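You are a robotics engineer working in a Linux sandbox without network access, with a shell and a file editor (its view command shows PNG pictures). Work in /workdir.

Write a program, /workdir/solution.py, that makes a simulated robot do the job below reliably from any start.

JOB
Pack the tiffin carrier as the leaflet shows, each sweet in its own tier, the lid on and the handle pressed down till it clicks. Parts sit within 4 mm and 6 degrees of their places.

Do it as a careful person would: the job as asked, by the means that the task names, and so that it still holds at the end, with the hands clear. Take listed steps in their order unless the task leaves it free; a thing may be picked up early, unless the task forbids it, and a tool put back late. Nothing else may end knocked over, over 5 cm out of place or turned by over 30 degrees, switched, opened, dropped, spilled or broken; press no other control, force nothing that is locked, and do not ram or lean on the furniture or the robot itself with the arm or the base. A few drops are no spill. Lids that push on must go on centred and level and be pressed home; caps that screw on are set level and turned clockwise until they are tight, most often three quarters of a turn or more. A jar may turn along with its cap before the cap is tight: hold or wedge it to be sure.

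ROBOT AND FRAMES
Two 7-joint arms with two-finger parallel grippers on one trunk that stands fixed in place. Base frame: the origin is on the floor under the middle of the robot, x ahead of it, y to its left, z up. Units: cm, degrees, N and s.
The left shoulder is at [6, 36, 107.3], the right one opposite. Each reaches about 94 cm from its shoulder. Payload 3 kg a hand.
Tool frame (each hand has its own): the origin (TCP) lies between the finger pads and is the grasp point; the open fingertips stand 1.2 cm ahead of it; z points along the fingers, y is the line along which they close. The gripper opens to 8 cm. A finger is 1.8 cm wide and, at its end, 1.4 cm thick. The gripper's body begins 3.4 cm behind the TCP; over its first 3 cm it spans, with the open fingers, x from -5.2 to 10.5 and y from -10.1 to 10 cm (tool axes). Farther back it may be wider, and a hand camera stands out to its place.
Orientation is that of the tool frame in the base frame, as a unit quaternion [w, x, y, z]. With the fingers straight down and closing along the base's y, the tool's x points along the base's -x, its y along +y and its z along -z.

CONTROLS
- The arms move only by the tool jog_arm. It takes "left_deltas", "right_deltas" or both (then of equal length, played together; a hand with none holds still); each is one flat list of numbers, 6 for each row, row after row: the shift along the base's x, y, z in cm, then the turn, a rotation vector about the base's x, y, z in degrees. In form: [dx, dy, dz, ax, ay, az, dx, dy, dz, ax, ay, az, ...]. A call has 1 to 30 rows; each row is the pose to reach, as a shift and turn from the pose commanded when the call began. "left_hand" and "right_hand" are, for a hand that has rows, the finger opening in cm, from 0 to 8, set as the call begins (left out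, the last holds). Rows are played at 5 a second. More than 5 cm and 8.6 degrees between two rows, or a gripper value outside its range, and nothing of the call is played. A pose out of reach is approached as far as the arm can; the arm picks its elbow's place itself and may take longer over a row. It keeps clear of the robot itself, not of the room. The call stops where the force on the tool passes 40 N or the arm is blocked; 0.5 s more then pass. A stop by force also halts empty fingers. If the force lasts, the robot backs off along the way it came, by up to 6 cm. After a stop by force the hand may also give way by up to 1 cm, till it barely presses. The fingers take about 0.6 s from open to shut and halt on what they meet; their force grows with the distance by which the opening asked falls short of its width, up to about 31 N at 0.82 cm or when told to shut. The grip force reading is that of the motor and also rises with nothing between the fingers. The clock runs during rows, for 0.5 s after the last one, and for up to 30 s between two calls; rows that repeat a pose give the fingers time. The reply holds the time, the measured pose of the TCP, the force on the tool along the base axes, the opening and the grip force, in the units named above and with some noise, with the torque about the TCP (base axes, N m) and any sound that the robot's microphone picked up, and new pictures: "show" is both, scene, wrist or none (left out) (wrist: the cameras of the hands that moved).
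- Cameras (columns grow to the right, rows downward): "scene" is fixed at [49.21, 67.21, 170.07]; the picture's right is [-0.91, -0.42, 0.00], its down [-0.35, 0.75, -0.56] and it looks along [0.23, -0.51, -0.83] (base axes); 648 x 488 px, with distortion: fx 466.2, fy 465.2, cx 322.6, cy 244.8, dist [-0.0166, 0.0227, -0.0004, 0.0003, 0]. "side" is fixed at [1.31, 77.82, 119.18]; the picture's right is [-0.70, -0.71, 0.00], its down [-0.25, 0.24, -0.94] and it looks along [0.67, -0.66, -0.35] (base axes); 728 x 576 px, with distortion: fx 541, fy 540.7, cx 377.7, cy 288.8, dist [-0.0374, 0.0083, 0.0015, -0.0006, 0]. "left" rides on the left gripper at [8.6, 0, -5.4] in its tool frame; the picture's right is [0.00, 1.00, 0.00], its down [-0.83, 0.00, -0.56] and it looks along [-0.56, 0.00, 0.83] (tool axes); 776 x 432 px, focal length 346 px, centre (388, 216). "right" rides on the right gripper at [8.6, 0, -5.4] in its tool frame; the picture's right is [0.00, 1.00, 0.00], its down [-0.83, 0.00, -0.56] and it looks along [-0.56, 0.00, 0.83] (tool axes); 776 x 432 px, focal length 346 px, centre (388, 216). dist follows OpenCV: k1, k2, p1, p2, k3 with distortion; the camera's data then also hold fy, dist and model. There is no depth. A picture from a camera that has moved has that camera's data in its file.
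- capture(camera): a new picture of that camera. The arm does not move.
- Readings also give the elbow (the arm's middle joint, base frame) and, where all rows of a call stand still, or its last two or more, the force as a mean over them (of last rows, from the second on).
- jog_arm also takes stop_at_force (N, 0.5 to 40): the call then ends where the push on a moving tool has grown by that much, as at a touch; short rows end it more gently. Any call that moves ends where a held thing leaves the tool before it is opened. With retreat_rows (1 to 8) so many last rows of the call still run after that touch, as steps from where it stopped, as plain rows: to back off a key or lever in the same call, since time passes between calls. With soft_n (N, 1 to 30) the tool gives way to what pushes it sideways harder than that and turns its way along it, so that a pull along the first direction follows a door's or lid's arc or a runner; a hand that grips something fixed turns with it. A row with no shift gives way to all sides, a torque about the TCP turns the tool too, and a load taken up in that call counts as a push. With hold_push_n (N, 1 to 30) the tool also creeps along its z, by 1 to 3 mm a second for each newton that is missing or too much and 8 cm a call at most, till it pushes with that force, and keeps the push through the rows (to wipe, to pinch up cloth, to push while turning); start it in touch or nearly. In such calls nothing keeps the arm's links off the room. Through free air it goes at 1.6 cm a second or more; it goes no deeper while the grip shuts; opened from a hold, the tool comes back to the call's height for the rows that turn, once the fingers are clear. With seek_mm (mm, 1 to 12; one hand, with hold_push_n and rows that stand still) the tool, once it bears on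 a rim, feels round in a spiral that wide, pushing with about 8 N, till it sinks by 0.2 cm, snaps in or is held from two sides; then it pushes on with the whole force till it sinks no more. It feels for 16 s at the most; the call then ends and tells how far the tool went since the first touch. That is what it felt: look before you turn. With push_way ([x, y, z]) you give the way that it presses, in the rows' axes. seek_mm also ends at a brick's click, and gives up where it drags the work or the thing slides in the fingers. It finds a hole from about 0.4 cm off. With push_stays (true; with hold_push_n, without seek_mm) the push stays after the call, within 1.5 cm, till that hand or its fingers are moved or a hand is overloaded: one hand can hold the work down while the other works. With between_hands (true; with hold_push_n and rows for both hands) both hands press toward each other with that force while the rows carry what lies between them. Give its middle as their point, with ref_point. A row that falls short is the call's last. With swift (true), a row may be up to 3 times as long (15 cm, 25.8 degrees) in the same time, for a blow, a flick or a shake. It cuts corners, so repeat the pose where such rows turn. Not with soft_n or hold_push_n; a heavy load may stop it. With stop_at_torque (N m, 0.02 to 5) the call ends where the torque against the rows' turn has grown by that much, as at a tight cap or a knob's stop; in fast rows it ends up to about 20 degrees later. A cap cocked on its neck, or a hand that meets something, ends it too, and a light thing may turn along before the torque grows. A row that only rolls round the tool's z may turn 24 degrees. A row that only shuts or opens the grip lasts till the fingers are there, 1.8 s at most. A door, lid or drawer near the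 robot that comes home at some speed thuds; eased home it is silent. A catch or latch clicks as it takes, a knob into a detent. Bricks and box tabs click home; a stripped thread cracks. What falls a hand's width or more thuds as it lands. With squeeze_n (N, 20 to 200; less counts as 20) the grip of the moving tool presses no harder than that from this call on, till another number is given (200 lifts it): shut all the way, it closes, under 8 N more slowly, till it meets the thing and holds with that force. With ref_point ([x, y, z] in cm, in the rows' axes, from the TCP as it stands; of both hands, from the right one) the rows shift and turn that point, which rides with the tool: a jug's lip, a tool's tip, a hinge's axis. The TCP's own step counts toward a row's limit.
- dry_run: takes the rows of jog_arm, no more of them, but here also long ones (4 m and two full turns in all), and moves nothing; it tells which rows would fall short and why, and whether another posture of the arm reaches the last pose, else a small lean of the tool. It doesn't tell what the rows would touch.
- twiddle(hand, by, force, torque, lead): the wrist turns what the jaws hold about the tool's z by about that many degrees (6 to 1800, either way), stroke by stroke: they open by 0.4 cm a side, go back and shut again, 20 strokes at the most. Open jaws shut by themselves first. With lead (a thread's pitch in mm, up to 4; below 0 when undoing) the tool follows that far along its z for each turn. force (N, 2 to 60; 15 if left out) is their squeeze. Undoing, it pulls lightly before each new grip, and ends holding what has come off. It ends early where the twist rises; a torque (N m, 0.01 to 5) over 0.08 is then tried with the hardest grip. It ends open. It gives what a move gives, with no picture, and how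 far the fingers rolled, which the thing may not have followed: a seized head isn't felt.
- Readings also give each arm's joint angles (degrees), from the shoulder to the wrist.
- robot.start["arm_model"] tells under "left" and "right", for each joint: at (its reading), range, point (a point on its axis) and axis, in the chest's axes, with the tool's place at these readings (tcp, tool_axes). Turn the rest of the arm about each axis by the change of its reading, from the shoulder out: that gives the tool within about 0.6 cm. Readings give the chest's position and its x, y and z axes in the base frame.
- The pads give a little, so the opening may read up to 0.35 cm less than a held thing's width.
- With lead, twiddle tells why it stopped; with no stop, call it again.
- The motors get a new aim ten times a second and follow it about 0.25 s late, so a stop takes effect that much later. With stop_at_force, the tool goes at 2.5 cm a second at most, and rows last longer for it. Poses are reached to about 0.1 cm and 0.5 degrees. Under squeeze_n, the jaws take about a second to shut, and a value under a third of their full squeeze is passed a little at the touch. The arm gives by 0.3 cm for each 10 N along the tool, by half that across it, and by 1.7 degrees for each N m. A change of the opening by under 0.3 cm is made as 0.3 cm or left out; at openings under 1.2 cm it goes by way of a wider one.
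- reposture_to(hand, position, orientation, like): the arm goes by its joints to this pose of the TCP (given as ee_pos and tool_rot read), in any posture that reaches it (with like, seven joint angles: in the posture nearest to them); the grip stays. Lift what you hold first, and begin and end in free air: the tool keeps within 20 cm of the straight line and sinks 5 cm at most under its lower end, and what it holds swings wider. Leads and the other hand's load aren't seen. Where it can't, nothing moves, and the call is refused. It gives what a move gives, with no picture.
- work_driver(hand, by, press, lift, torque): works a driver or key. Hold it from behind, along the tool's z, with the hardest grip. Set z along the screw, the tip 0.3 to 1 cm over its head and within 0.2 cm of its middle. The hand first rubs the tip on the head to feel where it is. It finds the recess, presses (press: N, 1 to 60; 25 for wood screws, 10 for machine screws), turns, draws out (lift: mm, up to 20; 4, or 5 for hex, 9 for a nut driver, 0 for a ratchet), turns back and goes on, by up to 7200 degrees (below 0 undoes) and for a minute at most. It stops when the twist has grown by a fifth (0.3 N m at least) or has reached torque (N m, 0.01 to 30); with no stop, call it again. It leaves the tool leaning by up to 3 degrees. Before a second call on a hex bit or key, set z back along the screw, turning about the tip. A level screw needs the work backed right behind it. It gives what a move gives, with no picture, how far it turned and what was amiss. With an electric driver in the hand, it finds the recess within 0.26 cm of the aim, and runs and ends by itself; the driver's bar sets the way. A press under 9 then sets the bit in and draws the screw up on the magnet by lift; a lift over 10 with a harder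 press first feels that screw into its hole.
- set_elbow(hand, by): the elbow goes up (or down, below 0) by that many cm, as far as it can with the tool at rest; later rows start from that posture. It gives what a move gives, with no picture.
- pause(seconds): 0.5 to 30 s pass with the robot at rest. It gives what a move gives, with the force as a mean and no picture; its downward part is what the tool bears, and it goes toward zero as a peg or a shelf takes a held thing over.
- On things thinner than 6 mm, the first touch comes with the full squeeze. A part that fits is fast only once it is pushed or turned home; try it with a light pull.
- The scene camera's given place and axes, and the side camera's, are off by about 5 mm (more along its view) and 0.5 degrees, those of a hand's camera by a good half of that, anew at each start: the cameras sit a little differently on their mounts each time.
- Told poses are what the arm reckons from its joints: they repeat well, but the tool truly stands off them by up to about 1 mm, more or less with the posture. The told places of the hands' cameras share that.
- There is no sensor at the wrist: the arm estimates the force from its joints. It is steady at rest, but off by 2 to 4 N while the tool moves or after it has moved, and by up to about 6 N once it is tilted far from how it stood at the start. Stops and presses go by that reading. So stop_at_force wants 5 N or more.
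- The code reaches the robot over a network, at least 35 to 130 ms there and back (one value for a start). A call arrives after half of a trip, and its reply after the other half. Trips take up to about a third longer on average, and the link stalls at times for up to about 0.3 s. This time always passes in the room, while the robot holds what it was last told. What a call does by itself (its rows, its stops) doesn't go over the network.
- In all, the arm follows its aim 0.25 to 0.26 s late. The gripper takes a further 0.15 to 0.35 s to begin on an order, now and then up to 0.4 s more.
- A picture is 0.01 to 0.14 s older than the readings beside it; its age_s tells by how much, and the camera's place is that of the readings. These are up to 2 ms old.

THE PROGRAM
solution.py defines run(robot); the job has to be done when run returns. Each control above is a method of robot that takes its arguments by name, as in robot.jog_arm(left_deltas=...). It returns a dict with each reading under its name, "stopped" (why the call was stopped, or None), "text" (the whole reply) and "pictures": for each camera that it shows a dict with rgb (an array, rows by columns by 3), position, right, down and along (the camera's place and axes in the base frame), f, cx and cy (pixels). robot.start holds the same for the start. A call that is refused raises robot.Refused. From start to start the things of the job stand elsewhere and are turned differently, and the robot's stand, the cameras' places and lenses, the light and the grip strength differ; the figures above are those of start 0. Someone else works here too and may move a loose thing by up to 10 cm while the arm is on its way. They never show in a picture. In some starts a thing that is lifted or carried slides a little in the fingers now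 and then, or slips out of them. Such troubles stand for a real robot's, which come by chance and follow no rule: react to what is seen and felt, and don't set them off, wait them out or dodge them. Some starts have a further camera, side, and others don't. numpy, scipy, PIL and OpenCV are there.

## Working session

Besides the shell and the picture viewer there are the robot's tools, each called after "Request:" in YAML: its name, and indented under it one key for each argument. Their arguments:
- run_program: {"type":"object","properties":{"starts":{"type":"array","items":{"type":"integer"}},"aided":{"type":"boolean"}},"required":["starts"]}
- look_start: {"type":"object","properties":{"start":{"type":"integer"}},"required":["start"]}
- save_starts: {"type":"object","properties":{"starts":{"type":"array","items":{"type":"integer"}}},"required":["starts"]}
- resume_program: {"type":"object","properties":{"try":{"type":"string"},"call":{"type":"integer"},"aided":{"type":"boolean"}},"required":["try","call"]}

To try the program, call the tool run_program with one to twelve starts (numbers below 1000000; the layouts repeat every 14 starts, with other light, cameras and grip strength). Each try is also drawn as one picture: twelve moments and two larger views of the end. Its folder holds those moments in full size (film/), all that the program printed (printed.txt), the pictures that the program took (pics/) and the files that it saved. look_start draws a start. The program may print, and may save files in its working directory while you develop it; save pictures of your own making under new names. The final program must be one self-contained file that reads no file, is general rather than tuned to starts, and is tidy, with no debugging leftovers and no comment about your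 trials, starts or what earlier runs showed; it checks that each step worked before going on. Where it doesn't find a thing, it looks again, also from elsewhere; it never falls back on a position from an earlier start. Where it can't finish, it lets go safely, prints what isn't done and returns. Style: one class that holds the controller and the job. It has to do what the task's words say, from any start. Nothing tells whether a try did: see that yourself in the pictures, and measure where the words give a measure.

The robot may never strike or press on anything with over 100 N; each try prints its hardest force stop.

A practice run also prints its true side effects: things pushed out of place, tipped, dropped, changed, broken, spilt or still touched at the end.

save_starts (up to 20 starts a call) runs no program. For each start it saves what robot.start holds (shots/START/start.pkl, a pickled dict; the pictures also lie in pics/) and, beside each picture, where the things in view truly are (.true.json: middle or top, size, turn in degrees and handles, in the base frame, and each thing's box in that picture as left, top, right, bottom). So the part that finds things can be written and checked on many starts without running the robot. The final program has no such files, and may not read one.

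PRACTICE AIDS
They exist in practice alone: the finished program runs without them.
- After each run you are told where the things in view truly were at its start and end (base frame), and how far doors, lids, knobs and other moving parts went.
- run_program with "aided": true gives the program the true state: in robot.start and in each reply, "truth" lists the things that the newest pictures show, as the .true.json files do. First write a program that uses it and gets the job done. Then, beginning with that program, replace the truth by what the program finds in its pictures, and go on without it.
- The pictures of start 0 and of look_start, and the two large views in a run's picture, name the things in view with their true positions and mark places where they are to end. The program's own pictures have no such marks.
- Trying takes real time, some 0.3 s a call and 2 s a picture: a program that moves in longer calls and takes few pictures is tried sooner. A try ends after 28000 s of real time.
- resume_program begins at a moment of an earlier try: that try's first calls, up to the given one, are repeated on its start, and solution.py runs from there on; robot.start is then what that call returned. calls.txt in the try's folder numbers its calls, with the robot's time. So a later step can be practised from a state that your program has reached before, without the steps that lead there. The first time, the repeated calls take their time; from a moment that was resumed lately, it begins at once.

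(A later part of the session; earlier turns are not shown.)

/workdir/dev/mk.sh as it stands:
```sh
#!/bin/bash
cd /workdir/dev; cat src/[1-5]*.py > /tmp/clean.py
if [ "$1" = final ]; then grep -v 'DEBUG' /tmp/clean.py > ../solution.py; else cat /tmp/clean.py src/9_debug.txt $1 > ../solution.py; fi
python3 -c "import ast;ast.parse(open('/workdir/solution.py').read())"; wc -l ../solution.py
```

```bash
cd /workdir/dev && cat src/5_job.py; cat src/9_debug.txt
```

```text
# ------------------------------------------------------------------------------ the job

LOOKOUTS = [{"left": down((56, 32, 110)), "right": down((56, -16, 110))},
            {"left": down((68, 16, 106), 75), "right": down((68, -28, 106), 75)},
            {"left": down((68, 48, 106), -75), "right": down((68, 4, 106), -75)}]
SEARCH_ORDER = ["lid", *TIERS, *SWEETS, "frame", "handle"]  # the most distinctive first
SOFT_CLOSING = (5.2, 4.85, 4.5)  # in one go the jaws would overshoot and dent a sweet
TIP = 17.5  # height of the uprights
TRIES = 10  # for each part


class TiffinPacker:
    """Controller and job. A step that goes wrong raises RuntimeError and is tried again."""

    def __init__(self, robot):
        self.robot, self.readings = robot, robot.start
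        self.mounts = {hand: np.eye(4) for hand in SIDES}  # corrections of the cameras' poses
        self.places = {}  # where the things on the table stand; "frame" is the growing carrier
        self.loads = {}  # for a hand that holds a part: its name and its pose in the tool frame
        self.packed = 1  # how many parts of ORDER the carrier is made of
        self.bare = np.zeros(GRID.shape[:2], bool)  # where there is room on the table top
        self.calibrated = self.sited = self.clicked = False

    # -------------------------------------------------------------------------- moving

    def tool(self, hand):
        w, x, y, z = self.readings[f"{hand}_tool_rot"]
        return pose(self.readings[f"{hand}_ee_pos"], Rotation.from_quat([x, y, z, w]).as_rotvec(degrees=True))

    def width(self, hand):
        return self.readings[f"{hand}_width"]

    def jog(self, hand, poses, opening=None, **options):
        """Plays the poses. Gives the reason if the move was cut short."""
        for first in range(0, len(poses), 20):
            start = self.tool(hand)
            rows = [np.r_[step[:3, 3] - start[:3, 3], turn_of(step @ inv(start))] for step in poses[first:first + 20]]
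            options[f"{hand}_deltas"] = np.ravel(rows).round(3).tolist()
            if opening is not None:
                options[f"{hand}_hand"] = float(opening)
            self.readings = self.robot.jog_arm(**options)
            self.clicked |= "snap" in str(self.readings.get("heard"))
            if hand in self.loads and self.width(hand) < 0.15:
                raise RuntimeError(f"the {self.loads.pop(hand).name} slipped out of the fingers")
            if self.readings["stopped"]:
                return self.readings["stopped"]
        return ""

    def set_fingers(self, hand, opening):
        self.jog(hand, [self.tool(hand)], opening)

    def feel(self, hand, target, force, stride=0.5):
        """Goes toward the target until something resists with that force; tells whether it did."""
        return bool(self.jog(hand, waypoints(hand, self.tool(hand), target, stride), stop_at_force=force))

    def move(self, hand, target, opening=None, within=0.5, route=None):
        """Goes through free air, straight or by the route, to within that distance of the target."""
        for _ in range(4):
            start = self.tool(hand)
            poses = route(start, target) if route else waypoints(hand, start, target, 2.8 if hand in self.loads else 4.5)
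            stopped = self.jog(hand, poses, opening)
            if stopped and "left the tool" not in stopped:
                raise RuntimeError(f"the {hand} arm was {stopped}")
            if stopped and hand in self.loads:
                self.check_load(hand, self.look(hand))
            distance, angle = apart(self.tool(hand), target)
            if distance < within and angle < 5 * within:
                return
        if distance > 0.5 or angle > 2.5:
            raise RuntimeError(f"the {hand} arm does not get to its pose")

    def travel(self, hand, target, opening=None):
        """Takes an empty hand up, across and down to the target."""
        if self.tool(hand)[2, 3] < TRANSIT - 0.5:
            self.move(hand, at_height(self.tool(hand), TRANSIT))
        self.move(hand, at_height(target, TRANSIT), opening)
        if target[2, 3] < TRANSIT:
            self.move(hand, target)

    def convey(self, hand, target):
        """Takes a loaded hand to the target, low over the table."""
        load = self.loads[hand]
        body = carry(load.pose, self.shape_of(load.name).solid)
        self.move(hand, target, route=partial(low_route, self.world(), self.bare, hand, body))

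    def park(self, hand):
        self.travel(hand, down((44, 44 * SIDES[hand], 108)), 8)

    # -------------------------------------------------------------------------- looking

    def shape_of(self, name):
        return carrier_shape(self.packed) if name == "frame" else SHAPES[name]

    def world(self):
        return {name: (self.shape_of(name), where) for name, where in self.places.items()}

    def others(self, name):
        """All that may hide a part: the other things on the table and in the hands."""
        held = {load.name: (self.shape_of(load.name), self.tool(hand) @ load.pose) for hand, load in self.loads.items()}
        return [thing for other, thing in {**self.world(), **held}.items() if other != name]

    def look(self, hand):
        picture = self.robot.capture(camera=hand)["pictures"][hand]
        return make_view(picture, hand, self.width(hand), self.mounts[hand])

    def seek(self, name, views, known):
        """Seeks a part on the table; the next one also in the carrier, and leaning on something."""
        spots = GRID[GRID[..., 0] > NEAR_EDGE]
        for _, where in known:
            spots = spots[norm(spots[:, :2] - where[:2, 3], axis=1) > 4.5]
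        ways = [(spots, (0.8, 0.8, 0.02, 0.05, 0.05, 3) if name == "frame" else (0.8, 0.8, 0.4, 2.5, 2.5, 6))]
        if name == ORDER[self.packed] and "frame" in self.places:
            seats = np.array(list(product(range(-2, 3), range(-2, 3), [SEATS[name]])))
            ways += [(carry(self.places["frame"], seats), ways[0][1]), (spots, (0.8, 0.8, 1.2, 10, 10, 6))]
        for spots, spread in ways:
            found = search(self.shape_of(name), spots, views, known, spread)
            if found.sure > SURE:
                break
        return found

    def observe(self, views, wanted=()):
        """Follows the things that the views show; seeks those that have gone and the wanted ones.

        Gives the names of the things that were seen.
        """
        seen, missing = set(), set(wanted)

        def note(name, found):
            if found.sure > SURE:
                self.places[name] = on_table(found.pose) if name == "frame" else found.pose
                seen.add(name)
                missing.discard(name)
            else:
                missing.add(name)

        for name, (part, where) in self.world().items():
            near = views_of(part, where, views, self.others(name), 2)
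            if near:
                spread = (0.5, 0.5, 0.02, 0.05, 0.05, 3) if name == "frame" else (0.5, 0.5, 0.2, 1.5, 1.5, 3)
                note(name, recognise(part, where, near, spread, self.others(name)))
        for name in [name for name in SEARCH_ORDER if name in missing]:
            note(name, self.seek(name, views, [thing for other, thing in self.world().items() if other not in missing]))
        return seen

    def survey(self, thorough=False):
        """Looks over the table, and from further places as long as a loose thing isn't seen."""
        views, loose = [], ["frame", *ORDER[self.packed:]]
        for lookout in LOOKOUTS:
            for hand in sorted(SIDES, key=lambda hand: SIDES[hand] * (self.tool(hand) - lookout[hand])[1, 3]):
                self.travel(hand, lookout[hand], 8)
                views.append(self.look(hand))
            if not thorough or lookout is LOOKOUTS[-1]:
                seen = self.observe(views, loose)
                if seen >= set(loose):
                    break
        wood, board = (np.array([sample(colour_map(view, colour), project(view, GRID)) for view in views])
                       for colour in ("wood", "board"))
        self.bare = (self.bare | (wood.max(0) > 0.3)) & (board.sum(0) <= 0.6 * np.maximum(wood, board).sum(0) + 0.05)
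        for name in loose[:2]:
            if name not in seen:
                raise RuntimeError(f"the {name} is nowhere to be seen")
        return views

    def check_load(self, hand, view):
        """Measures how the part lies in the fingers. A sweet can only slide down in them."""
        load, tool = self.loads[hand], self.tool(hand)
        spreads = [(0.04, 0.02, 0.4, 0.5, 1, 1)] if load.name in SWEETS else np.outer((0.7, 2.5), (0.3, 0.08, 0.3, 1.5, 3, 1.5))
        fits = [fit(self.shape_of(load.name), tool @ load.pose, [view], spread, self.others(load.name), tool) for spread in spreads]
        found = fits[-1] if fits[-1].support > fits[0].support + 0.08 else fits[0]
        if DEBUG is not None: DEBUG.append(('load', hand, load, view, found, fits))
        if found.support > 0.42:
            load.pose = inv(tool) @ found.pose
        elif load.name not in SWEETS:
            raise RuntimeError(f"the {load.name} isn't seen in the fingers as it was taken")
        elif self.readings[f"{hand}_gripper_force"] < 0.8:
            self.release(hand, SWEET_RELEASE)
            raise RuntimeError(f"the {load.name} slipped out of the fingers")

    # -------------------------------------------------------------------------- handling

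    def reach_for(self, hand, name, tool):
        """Brings the open fingers round a part, gently."""
        self.move(hand, tool @ raised(-3.5), within=0.1)
        if self.feel(hand, tool, 8):
            self.move(hand, tool @ raised(-5))
            raise RuntimeError(f"the fingers met something at the {name}")

    def close_on(self, hand, name, expected):
        for opening in SOFT_CLOSING if name in SWEETS else [0]:
            self.set_fingers(hand, opening)
        if self.width(hand) < 0.15:
            self.set_fingers(hand, 3)
            raise RuntimeError(f"the fingers missed the {name}")
        self.loads[hand] = Record(name=name, pose=expected, nominal=expected)

    def release(self, hand, opening):
        del self.loads[hand]
        self.set_fingers(hand, opening)

    def pick(self, name, plan):
        hand, grip = plan.hand, plan.grip
        self.park(next(other for other in SIDES if other != hand))

        def grasp():
            return grasp_pose(name, self.places[name]) @ grip.pose

        planned = grasp()
        self.travel(hand, raised(7) @ planned @ raised(-5), grip.opening)
        for near in (False, True):
            if near:
                self.move(hand, grasp() @ raised(-4.5))
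            if name not in self.observe([self.look(hand)]) or np.any(np.greater(apart(grasp(), planned), (2, 15))):
                raise RuntimeError(f"the {name} isn't where it was")
        self.reach_for(hand, name, grasp())
        self.close_on(hand, name, inv(grip.held))
        where = self.places.pop(name)
        self.loads[hand].pose = inv(grasp_pose(name, where) @ grip.held) @ where
        self.move(hand, raised(2.5) @ self.tool(hand))
        self.check_load(hand, self.look(hand))

    def holding(self, hand, goal):
        """The tool's pose that has the load at the goal. A tilted sweet settles level by itself."""
        load = self.loads[hand]
        if load.name not in SWEETS:
            return goal @ inv(load.pose)
        upright = goal @ inv(load.nominal)
        return pose(carry(goal, (0, 0, 2.4)) - carry(upright @ load.pose, (0, 0, 2.4))) @ upright

    def lower(self, hand, goal):
        """Lowers the load until it stands; tells whether that is at the goal."""
        tool = self.holding(hand, goal)
        if self.loads[hand].name in SWEETS:
            self.feel(hand, raised(0.05) @ tool, 6)
        else:
            for force in (7, 12):
                self.feel(hand, raised(-0.5) @ tool, force)
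                if self.tool(hand)[2, 3] < tool[2, 3] + 0.35:
                    break
        if DEBUG is not None: DEBUG.append(('lower', hand, tool))
        return self.tool(hand)[2, 3] < tool[2, 3] + 0.8

    def set_down(self, hand, goal):
        name = self.loads[hand].name
        self.convey(hand, raised(2.5) @ self.holding(hand, goal))
        self.lower(hand, goal)
        self.release(hand, self.width(hand) + 2)
        self.places[name] = goal
        self.move(hand, self.tool(hand) @ raised(-5))

    def unload(self, hand):
        """Puts what the hand still holds on a free place of the table."""
        other, load = next(other for other in SIDES if other != hand), self.loads[hand]
        self.move(other, self.tool(other) @ raised(-4))
        self.park(other)
        world = {**self.world(), load.name: (self.shape_of(load.name), self.tool(hand) @ load.pose)}
        goals = [(cost, pose(spot, (0, 0, yaw)) @ rest) for cost, spot in free_spots(world, load.name, self.bare, {hand: (72, 99)})
                 for yaw in range(0, 360, 30) for rest in (world[load.name][0].rest, np.eye(4))]
        if not goals:
            raise RuntimeError(f"there is no room to put the {load.name} down")
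        costs = [cost + place_cost(world, load.name, hand, self.holding(hand, goal), self.width(hand) + 2) for cost, goal in goals]
        self.set_down(hand, goals[np.argmin(costs)][1])

    # -------------------------------------------------------------------------- packing

    def take_over(self, offer):
        """The right hand holds the handle out, and the left takes it by its grip."""
        def grasp():
            self.check_load("right", self.look("right"))
            return self.tool("right") @ self.loads["right"].pose @ HANDLE_GRIP

        self.convey("right", self.holding("right", offer))
        self.travel("left", grasp() @ raised(-12), 4.5)
        self.reach_for("left", "handle", grasp())
        self.close_on("left", "handle", inv(HANDLE_GRIP))
        self.release("right", 4)
        self.move("right", self.tool("right") @ raised(-6))
        self.park("right")

    def insert(self, name, hand, seat):
        """Takes the held part to its seat (a pose in the carrier), looking twice on the way down."""
        site = self.places["frame"]
        last = TIP - 2.8 if name in TIERS else SEATS[name] + 5.5 if name in SWEETS else TIP + 0.8

        def above(height):
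            return raised(height - SEATS[name]) @ self.holding(hand, self.places["frame"] @ seat)

        self.convey(hand, above(TIP + 2.5))
        for height in (TIP + 2.5, last):
            self.move(hand, above(height), within=0.15)
            view = self.look(hand)
            self.check_load(hand, view)
            seen = self.observe([view])
            if "frame" not in seen and height != last or np.any(np.greater(apart(self.places["frame"], site), (2, 15))):
                raise RuntimeError("the carrier isn't where it was")
            self.move(hand, above(height), within=0.06)
        self.clicked = False
        if not self.lower(hand, self.places["frame"] @ seat):
            raise RuntimeError(f"the {name} doesn't go down all the way")
        self.release(hand, SWEET_RELEASE if name in SWEETS else 2.2 if name in TIERS else 4)
        self.places[name] = self.places["frame"] @ seat

    def inspect(self, name, hand):
        """Looks at a part in the carrier from above; gives how far and how much turned it is off its seat."""
        if self.tool(hand)[2, 3] < TRANSIT + 1.5:
            self.move(hand, at_height(self.tool(hand), TRANSIT + 2))
        self.set_fingers(hand, 8)
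        view = self.look(hand)
        if name not in self.observe([view], [name]):
            raise RuntimeError(f"the {name} isn't seen in the carrier")
        where, seat = self.places[name], self.places["frame"] @ raised(SEATS[name])
        if name in SWEETS and apart(where, seat)[0] < 3:
            guess = pose((*where[:2, 3], seat[2, 3]))
            where = self.places[name] = fit(SHAPES[name], guess, [view], (0.3, 0.3, 0.04, 0.3, 0.3, 1), self.others(name)).pose
        turn = min(apart(where, seat)[1] for seat in seats_of(self.world(), name)) if name in (*TIERS, "handle") else tilt_of(where)
        if DEBUG is not None: DEBUG.append(('seat', name, view, where, seat, turn))
        return apart(where, seat)[0], turn

    def centre_sweet(self, name, hand):
        """Takes a sweet again inside its tier and sets it in the middle."""
        tool = plan_centring(self.world(), name, hand)
        if tool is None:
            raise RuntimeError(f"the {name} can't be reached in its tier")
        centred = pose((*(self.places["frame"] - self.places[name])[:2, 3], 0)) @ tool
        self.travel(hand, raised(5) @ tool, SWEET_RELEASE + 0.4)
        self.reach_for(hand, name, tool)
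        for opening in SOFT_CLOSING:
            self.set_fingers(hand, opening)
        for step in (raised(0.3) @ tool, raised(0.3) @ centred, centred):
            self.move(hand, step, within=0.06)
        self.set_fingers(hand, SWEET_RELEASE)
        self.places[name] = centred @ inv(tool) @ self.places[name]

    def press_handle(self, hand):
        """Presses on the grip with the shut fingers, harder and harder, until the catches click."""
        tools = [self.places["handle"] @ grip.pose for grip in BAR_GRIPS if abs(grip.lean) <= 10]
        tool = min(tools, key=lambda tool: strain(hand, tool) + abs(tilt_of(tool) - 180) / 5)
        self.travel(hand, raised(4) @ tool, 0)
        for force in (7, 12, 12, 20):
            if not self.clicked:
                self.feel(hand, raised(-1) @ tool, force, 0.2)

    def settle(self, name, hand):
        """Checks the part that is in the carrier and sees it home; tells whether it is packed now."""
        for slack in (0.2, 0.25, 0.33) if name in SWEETS else (0.5, 0.5):
            distance, turn = self.inspect(name, hand)
            if name in SWEETS and slack < distance < 3:
                self.centre_sweet(name, hand)
            elif distance > slack or turn > 4.5:
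                return False
            elif name == "handle" and not self.clicked:
                self.press_handle(hand)
            else:
                del self.places[name]
                self.packed += 1
                return True
        raise RuntimeError(f"the {name} doesn't go home")

    def pack(self, name, plan):
        hand, seat = plan.hand, inv(self.places["frame"]) @ plan.goal
        self.pick(name, plan)
        if tilt_of(plan.goal) > 10:
            self.take_over(plan.goal)
            hand = "left"
            seat = inv(self.places["frame"]) @ min(seats_of(self.world(), name), key=lambda seat: strain("left", seat @ HANDLE_GRIP))
        self.insert(name, hand, seat)
        if not self.settle(name, hand):
            raise RuntimeError(f"the {name} doesn't sit right")

    def advance(self):
        """Takes the next step: frees the hands, stands the carrier well, or moves the next part."""
        for hand in list(self.loads):
            self.unload(hand)
        if not self.calibrated:
            views = self.survey(thorough=True)
            self.mounts = calibrate(views, [thing for name, thing in self.world().items() if name not in SWEETS])
            self.calibrated = True
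        self.survey()
        name = ORDER[self.packed]
        if norm((self.places[name] - self.places["frame"])[:2, 3]) < 3:
            hand, tool = plan_overlook(self.places["frame"])
            self.park(next(other for other in SIDES if other != hand))
            self.travel(hand, tool)
            if self.settle(name, hand):
                return
        world = self.world()
        if not self.sited and (plan := plan_site(world, self.packed, self.bare)):
            self.pick("frame", plan)
            self.set_down(plan.hand, plan.goal)
            self.sited = True
            return
        self.sited = True
        if plan := plan_packing(world, name):
            self.pack(name, plan)
        elif plan := plan_staging(world, name, self.bare):
            self.pick(name, plan)
            self.set_down(plan.hand, plan.goal)
        else:
            self.sited = False
            raise RuntimeError(f"there is no way to bring the {name} to the carrier")

    def attempt(self, step, *arguments):
        try:
            step(*arguments)
        except (RuntimeError, self.robot.Refused) as trouble:
            print(f"Trouble: {trouble}.")
            if DEBUG is not None: DEBUG.append(('note', 'TROUBLE c%d' % self.robot.calls, trouble))

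    def run(self):
        tries = Counter()
        while self.packed < len(ORDER) and tries[self.packed] < TRIES:
            tries[self.packed] += 1
            self.attempt(self.advance)
        for hand in list(self.loads):
            self.attempt(self.unload, hand)
        for hand in SIDES:
            if hand not in self.loads:
                self.attempt(self.park, hand)
        undone = ", ".join(ORDER[self.packed:])
        print(f"Not packed: {undone}." if undone else "The carrier is packed and its handle has clicked.")


def run(robot):
    TiffinPacker(robot).run()


# ---- dev only
import pickle, time, traceback
np.set_printoptions(precision=2, suppress=True, linewidth=200)
SHORT={'tiffin frame':'frame','green tiffin tier':'green tier','yellow tiffin tier':'yellow tier','blue tiffin tier':'blue tier','tiffin lid':'lid','tiffin handle':'handle','sweets board':'board'}
LOG=open('log.txt','w')
def log(*a): print(*a,file=LOG,flush=True)
class Spy:
    def __init__(s,r): s.r=r; s.start=r.start; s.Refused=r.Refused; s.truth={}; s.n=0; s.last={}; s.prev=''; s.calls=0; s.t=0
    def jog_arm(s,**k):
        r=s.r.jog_arm(**k); s.calls+=1; s.t=r['time_s']; h='left' if 'left_deltas' in k else 'right'
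        if r['stopped'] or r.get('heard') or 'short' in r['text'] or 'stop_at_force' in k or (h+'_hand' in k and abs(np.array(k[h+'_deltas'])).max()<1e-3):
            log('   c%d t%.0f'%(s.calls,s.t),h[0],r[h+'_ee_pos'],'F',r[h+'_contact_force'],'w',k.get(h+'_hand'),r[h+'_width'],r[h+'_gripper_force'],(r['stopped'] or '')[:45],r.get('heard') or '')
        return r
    def capture(s,**k):
        r=s.r.capture(**k); s.calls+=1; s.truth={SHORT.get(t['name'],t['name']):t for t in r.get('truth',[])}
        for n,t in s.truth.items():
            o=s.last.get(n); s.last[n]=t
            if o and n!=getattr(DEBUG,'cur','') and norm(np.subtract(o['centre'],t['centre']))>0.5 and not (n==s.prev): log('  TRUE-MOVE c%d'%s.calls,n,o['centre'],t['centre'],o['yaw'],t['yaw'],t['tilt'])
        return r
    def __getattr__(s,n):
        def f(**k):
            s.calls+=1; return getattr(s.r,n)(**k)
        return f
def overlay(view,items,others=()):
    im=cv2.resize(view.raw,None,fx=1.5,fy=1.5)
    for k,(p,T) in enumerate(items):
        o=items[:k]+items[k+1:]+list(others); uv=outline(view,p,T,o)[1]; m=match_edges(view,p,T,o,2)
        for q,hh in zip(uv,m.hits if m else []): cv2.circle(im,tuple(np.round((q+.5)*1.5-.5).astype(int)),1,(0,255,0) if hh else (255,0,0),-1)
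    return im[...,::-1]
SIZE={'frame':17.5,'lid':3.6,'handle':7.5,**{n:5.2 for n in TIERS},**{n:3.3 for n in SWEETS}}
_mv=make_view
def make_view(picture,hand,width,corr):
    v=_mv(picture,hand,width,corr); v.raw=picture['rgb']; v.args=(picture,hand,width,corr); return v
class Dbg(TiffinPacker):
    def err(s,name,T,view=None):
        t=(view.truth if view else s.robot.truth).get(name)
        if not t: return ''
        e=carry(T,(0,0,SIZE[name]/2))-t['centre']
        return 'err%s yaw%.1f tilt%.1f/%s'%(e,(heading(T[:,0])-t['yaw']+90)%180-90 if name not in SWEETS+['lid'] else 0,tilt_of(T),t['tilt'])
    def look(s,hand):
        v=super().look(hand); v.truth=s.robot.truth; v.id=s.robot.calls
        pickle.dump(dict(args=v.args,truth=v.truth,places=s.places,loads=s.loads,packed=s.packed,tools={h:s.tool(h) for h in SIDES}),open('v%03d.pkl'%v.id,'wb')); return v
    def observe(s,views,seek=()):
        old=dict(s.places); seen=super().observe(views,seek); v=views[-1]
        moved=['%s %.1f'%(n,apart(old[n],s.places[n])[0]) for n in old if apart(old[n],s.places[n])[0]>1]
        miss=[n for n,(p,w) in s.world().items() if n not in seen and views_of(p,w,views,s.others(n))]
        cur=getattr(s,'cur','frame'); cur=cur if cur in s.places else 'frame'
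        if len(views)==1 or moved or miss: log('  obs c%d'%v.id,cur,s.err(cur,s.places[cur],v) if cur in seen else 'UNSEEN','MOVED %s'%moved if moved else '','MISS %s'%miss if miss else '')
        return seen
    def pick(s,name,plan):
        s.robot.prev=getattr(s,'cur',''); s.cur=name; log('PICK c%d'%s.robot.calls,name,plan.hand,'cost %.1f'%plan.cost,'lean',plan.grip.lean,'yaw',plan.grip.yaw,'slant %.0f'%apart(plan.grip.pose,plan.grip.held)[1],'from',s.places[name][:3,3],'to',plan.goal[:3,3]); return super().pick(name,plan)
    def convey(s,hand,target):
        c=s.robot.calls; t=s.robot.t; super().convey(hand,target); log('  conveyed c%d-%d %.0fs'%(c,s.robot.calls,s.robot.t-t))
    def append(s,e):
        if e[0]=='load':
            _,hand,load,view,found,fits=e; d=inv(s.tool(hand))@found.pose@inv(load.pose)
            log('  load c%d'%view.id,load.name,'sup %.2f/%.2f n%d'%(fits[0].support,fits[-1].support,found.seen),'d',d[:3,3],turn_of(d).round(1),s.err(load.name,found.pose,view))
        if e[0]=='lower': log('  lowered',s.tool(e[1])[:3,3]-e[2][:3,3])
        if e[0]=='seat':
            _,name,view,where,seat,turn=e; t=view.truth
            log('  SEAT c%d'%view.id,name,(where-seat)[:3,3],'%.1f'%turn,s.err(name,where,view),'true',(np.array(t[name]['centre'])-t['frame']['centre']+[0,0,8.75-SIZE[name]/2]) if name in t and 'frame' in t else '')
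        if e[0]=='note': log(*e[1:])
def run(robot):
    global DEBUG
    DEBUG=job=Dbg(Spy(robot))
    try: job.run()
    except Exception: log(traceback.format_exc()); print(traceback.format_exc()[-300:])
    print('t',job.robot.t,'calls',job.robot.calls,'packed',job.packed)
```

```bash
cd /workdir/dev && ./mk.sh && ls ../runs | tail -5
```

```text
1343 ../solution.py
013_start6
013_start7
013_start8
014_start3
015_start3
```

Request:
run_program:
  starts: [1,2,3,4,5,6]
  aided: true

```text
start 1: the program ran to its end; ended at 490 s after 353 calls; force stops 0; side effects: none; picture: runs/016_start1/film.png
truly, at the start (base frame, cm): tiffin frame middle [71.6, 10.5, 80.7], turned 84.0 degrees; green tiffin tier middle [84.0, 28.2, 74.6], turned -108.0 degrees; palm cake middle [62.9, -25.4, 74.1], turned 52.0 degrees; yellow tiffin tier middle [64.8, 41.8, 74.6], turned -78.0 degrees; cotton cake middle [61.8, -14.0, 74.4], turned 171.0 degrees; blue tiffin tier middle [85.4, -3.4, 74.6], turned -86.0 degrees; coconut custard middle [66.4, 25.8, 73.6], turned 72.0 degrees; tiffin lid middle [82.1, 48.7, 73.8], turned 146.0 degrees; tiffin handle middle [78.5, -21.3, 73.3], turned 161.0 degrees; sweets board middle [62.4, -12.6, 72.4], turned -84.0 degrees
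truly, at the end (base frame, cm): tiffin frame middle [65.9, 9.4, 80.7], turned 80.0 degrees; green tiffin tier middle [65.9, 9.4, 74.9], turned 79.0 degrees; palm cake middle [65.8, 9.4, 74.5], turned 72.0 degrees; yellow tiffin tier middle [65.9, 9.4, 79.7], turned -100.0 degrees; cotton cake middle [65.9, 9.4, 79.3], turned 147.0 degrees; blue tiffin tier middle [65.9, 9.5, 84.5], turned -100.0 degrees; coconut custard middle [65.9, 9.6, 84.1], turned 128.0 degrees; tiffin lid middle [66.0, 9.5, 88.3], turned 106.0 degrees; tiffin handle middle [65.9, 9.4, 91.5], turned -100.0 degrees
Trouble: the frame isn't where it was.
Trouble: the green tier doesn't sit right.
The carrier is packed and its handle has clicked.
t 489.8 calls 353 packed 9

start 2: the program ran to its end; ended at 483 s after 380 calls; force stops 0; side effects: none; picture: runs/016_start2/film.png
truly, at the start (base frame, cm): tiffin frame middle [82.5, 24.8, 80.7], turned 26.0 degrees; green tiffin tier middle [81.2, 59.3, 74.6], turned 71.0 degrees; palm cake middle [71.2, -18.1, 73.6], turned 16.0 degrees; yellow tiffin tier middle [71.4, 41.3, 74.6], turned 168.0 degrees; cotton cake middle [65.0, 20.9, 74.4], turned -179.0 degrees; blue tiffin tier middle [83.7, 5.9, 74.6], turned -31.0 degrees; coconut custard middle [58.9, -1.8, 73.6], turned -68.0 degrees; tiffin lid middle [63.7, 63.3, 73.8], turned -72.0 degrees; tiffin handle middle [90.3, -14.6, 73.3], turned 140.0 degrees; sweets board middle [65.9, 10.1, 72.4], turned -76.0 degrees
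truly, at the end (base frame, cm): tiffin frame middle [82.6, 24.9, 80.7], turned 26.0 degrees; green tiffin tier middle [82.7, 25.0, 74.9], turned 26.0 degrees; palm cake middle [82.7, 25.2, 74.5], turned -28.0 degrees; yellow tiffin tier middle [82.7, 25.1, 79.7], turned -154.0 degrees; cotton cake middle [82.5, 24.9, 79.3], turned 165.0 degrees; blue tiffin tier middle [82.7, 25.0, 84.5], turned 26.0 degrees; coconut custard middle [82.7, 25.1, 84.1], turned -43.0 degrees; tiffin lid middle [82.7, 25.1, 88.3], turned -109.0 degrees; tiffin handle middle [80.5, -5.1, 75.7], turned -116.0 degrees
Trouble: the lid slipped out of the fingers.
Trouble: the handle slipped out of the fingers.
Trouble: there is no way to bring the handle to the carrier.
Trouble: there is no way to bring the handle to the carrier.
Trouble: there is no way to bring the handle to the carrier.
Trouble: there is no way to bring the handle to the carrier.
Trouble: there is no way to bring the handle to the carrier.
Trouble: there is no way to bring the handle to the carrier.
Trouble: there is no way to bring the handle to the carrier.
Trouble: there is no way to bring the handle to the carrier.
Trouble: there is no way to bring the handle to the carrier.
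Not packed: handle.
t 482.5 calls 380 packed 8

start 3: the program ran to its end; ended at 835 s after 580 calls; force stops 0; side effects: none; picture: runs/016_start3/film.png
truly, at the start (base frame, cm): tiffin frame middle [80.9, 12.3, 80.7], turned -84.0 degrees; green tiffin tier middle [84.9, 32.8, 74.6], turned -174.0 degrees; palm cake middle [66.0, -19.3, 74.1], turned 74.0 degrees; yellow tiffin tier middle [65.6, 31.6, 74.6], turned -24.0 degrees; cotton cake middle [66.6, 16.9, 73.6], turned -112.0 degrees; blue tiffin tier middle [82.0, -8.0, 74.6], turned -23.0 degrees; coconut custard middle [58.8, 18.6, 73.6], turned 89.0 degrees; tiffin lid middle [86.5, 56.3, 73.8], turned 140.0 degrees; tiffin handle middle [79.7, -23.0, 73.3], turned 170.0 degrees; sweets board middle [64.6, -6.8, 72.4], turned -85.0 degrees
truly, at the end (base frame, cm): tiffin frame middle [74.9, 6.9, 80.7], turned -90.0 degrees; green tiffin tier middle [75.0, 6.9, 74.9], turned -90.0 degrees; palm cake middle [75.0, 6.9, 74.5], turned -43.0 degrees; yellow tiffin tier middle [75.0, 7.0, 79.7], turned -90.0 degrees; cotton cake middle [75.0, 6.9, 79.3], turned -141.0 degrees; blue tiffin tier middle [74.9, 7.0, 84.5], turned -89.0 degrees; coconut custard middle [75.0, 7.0, 84.1], turned 136.0 degrees; tiffin lid middle [74.9, 7.0, 88.3], turned 81.0 degrees; tiffin handle middle [74.9, 6.9, 91.6], turned -90.0 degrees
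Trouble: the green tier doesn't sit right.
Trouble: the handle doesn't go home.
Trouble: the handle doesn't go home.
Trouble: the handle doesn't go home.
Trouble: the handle doesn't go home.
Trouble: the handle doesn't go home.
Trouble: the handle doesn't go home.
Trouble: the handle doesn't go home.
Trouble: the handle doesn't go home.
Trouble: the handle doesn't go home.
Trouble: the handle doesn't go home.
Not packed: handle.
t 834.6 calls 580 packed 8

start 4: the program ran to its end; ended at 301 s after 215 calls; force stops 0; side effects: none; picture: runs/016_start4/film.png
truly, at the start (base frame, cm): tiffin frame middle [83.0, 14.7, 80.7], turned 151.0 degrees; green tiffin tier middle [87.6, 38.8, 74.6], turned 74.0 degrees; palm cake middle [74.7, -31.9, 73.6], turned 152.0 degrees; yellow tiffin tier middle [65.8, 34.5, 74.6], turned 4.0 degrees; cotton cake middle [59.9, -9.9, 74.4], turned 47.0 degrees; blue tiffin tier middle [86.7, -7.3, 74.6], turned 105.0 degrees; coconut custard middle [74.9, -22.6, 73.6], turned 96.0 degrees; tiffin lid middle [70.8, 52.0, 73.8], turned -179.0 degrees; tiffin handle middle [71.8, -3.6, 73.3], turned 87.0 degrees; sweets board middle [61.5, -2.7, 72.4], turned -91.0 degrees
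truly, at the end (base frame, cm): tiffin frame middle [63.0, 15.9, 80.7], turned -90.0 degrees; green tiffin tier middle [62.9, 15.9, 74.9], turned -90.0 degrees; palm cake middle [62.9, 15.9, 74.5], turned 168.0 degrees; yellow tiffin tier middle [62.9, 15.9, 79.7], turned -90.0 degrees; cotton cake middle [62.9, 16.0, 79.3], turned 122.0 degrees; blue tiffin tier middle [89.4, -0.1, 74.6], turned 105.0 degrees; coconut custard middle [74.9, -22.6, 73.6], turned 96.0 degrees; tiffin lid middle [70.8, 52.0, 73.8], turned -179.0 degrees; tiffin handle middle [71.8, -3.6, 73.3], turned 87.0 degrees
Trouble: the blue tier isn't where it was.
Trouble: there is no way to bring the blue tier to the carrier.
Trouble: there is no way to bring the blue tier to the carrier.
Trouble: there is no way to bring the blue tier to the carrier.
Trouble: there is no way to bring the blue tier to the carrier.
Trouble: there is no way to bring the blue tier to the carrier.
Trouble: there is no way to bring the blue tier to the carrier.
Trouble: there is no way to bring the blue tier to the carrier.
Trouble: there is no way to bring the blue tier to the carrier.
Trouble: there is no way to bring the blue tier to the carrier.
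Not packed: blue tier, coconut custard, lid, handle.
t 300.8 calls 215 packed 5

start 5: the program ran to its end; ended at 629 s after 453 calls; force stops 0; side effects: none; picture: runs/016_start5/film.png
truly, at the start (base frame, cm): tiffin frame middle [81.7, 13.3, 80.7], turned 107.0 degrees; green tiffin tier middle [82.9, 34.5, 74.6], turned 5.0 degrees; palm cake middle [67.9, 6.7, 73.6], turned 141.0 degrees; yellow tiffin tier middle [64.1, 23.4, 74.6], turned -36.0 degrees; cotton cake middle [57.7, -11.5, 73.6], turned -47.0 degrees; blue tiffin tier middle [79.2, -12.7, 74.6], turned -88.0 degrees; coconut custard middle [60.8, -22.6, 74.1], turned 69.0 degrees; tiffin lid middle [90.7, 50.8, 73.8], turned 180.0 degrees; tiffin handle middle [79.6, -30.0, 73.3], turned -148.0 degrees; sweets board middle [64.5, -10.0, 72.4], turned -90.0 degrees
truly, at the end (base frame, cm): tiffin frame middle [69.9, 69.9, 80.7], turned 90.0 degrees; green tiffin tier middle [69.8, 69.9, 74.9], turned 90.0 degrees; palm cake middle [69.8, 70.0, 74.5], turned -129.0 degrees; yellow tiffin tier middle [69.9, 69.9, 79.7], turned -90.0 degrees; cotton cake middle [70.0, 70.0, 79.3], turned 16.0 degrees; blue tiffin tier middle [69.8, 70.0, 84.5], turned -90.0 degrees; coconut custard middle [69.8, 70.0, 84.1], turned 46.0 degrees; tiffin lid middle [69.8, 69.9, 88.3], turned -45.0 degrees; tiffin handle middle [69.9, 69.9, 91.5], turned -90.0 degrees
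Trouble: the coconut custard slipped out of the fingers.
Trouble: the carrier isn't where it was.
Trouble: row 1 steps farther than a row can; nothing moved.
The carrier is packed and its handle has clicked.
t 628.6 calls 452 packed 9

start 6: the program ran to its end; ended at 532 s after 371 calls; force stops 0; side effects: none; picture: runs/016_start6/film.png
truly, at the start (base frame, cm): tiffin frame middle [82.7, 10.3, 80.7], turned 100.0 degrees; green tiffin tier middle [85.9, 29.7, 74.6], turned 10.0 degrees; palm cake middle [65.7, -15.0, 74.4], turned 54.0 degrees; yellow tiffin tier middle [63.2, 28.7, 74.6], turned -121.0 degrees; cotton cake middle [62.8, 12.6, 73.6], turned 58.0 degrees; blue tiffin tier middle [79.8, -13.1, 74.6], turned -164.0 degrees; coconut custard middle [66.1, 3.9, 73.6], turned -127.0 degrees; tiffin lid middle [73.9, 48.9, 73.8], turned -48.0 degrees; tiffin handle middle [81.7, -33.7, 73.3], turned 8.0 degrees; sweets board middle [65.3, -16.1, 72.4], turned -90.0 degrees
truly, at the end (base frame, cm): tiffin frame middle [66.1, 64.9, 80.7], turned 90.0 degrees; green tiffin tier middle [66.1, 64.9, 74.9], turned 90.0 degrees; palm cake middle [66.0, 65.0, 74.5], turned -113.0 degrees; yellow tiffin tier middle [66.0, 64.9, 79.7], turned -91.0 degrees; cotton cake middle [66.1, 64.9, 79.3], turned 113.0 degrees; blue tiffin tier middle [66.0, 64.9, 84.5], turned -90.0 degrees; coconut custard middle [66.1, 64.9, 84.1], turned -142.0 degrees; tiffin lid middle [66.0, 64.9, 88.3], turned -48.0 degrees; tiffin handle middle [66.1, 64.9, 91.5], turned -90.0 degrees
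Trouble: the coconut custard slipped out of the fingers.
Trouble: the coconut custard slipped out of the fingers.
The carrier is packed and its handle has clicked.
t 532.0 calls 371 packed 9
```

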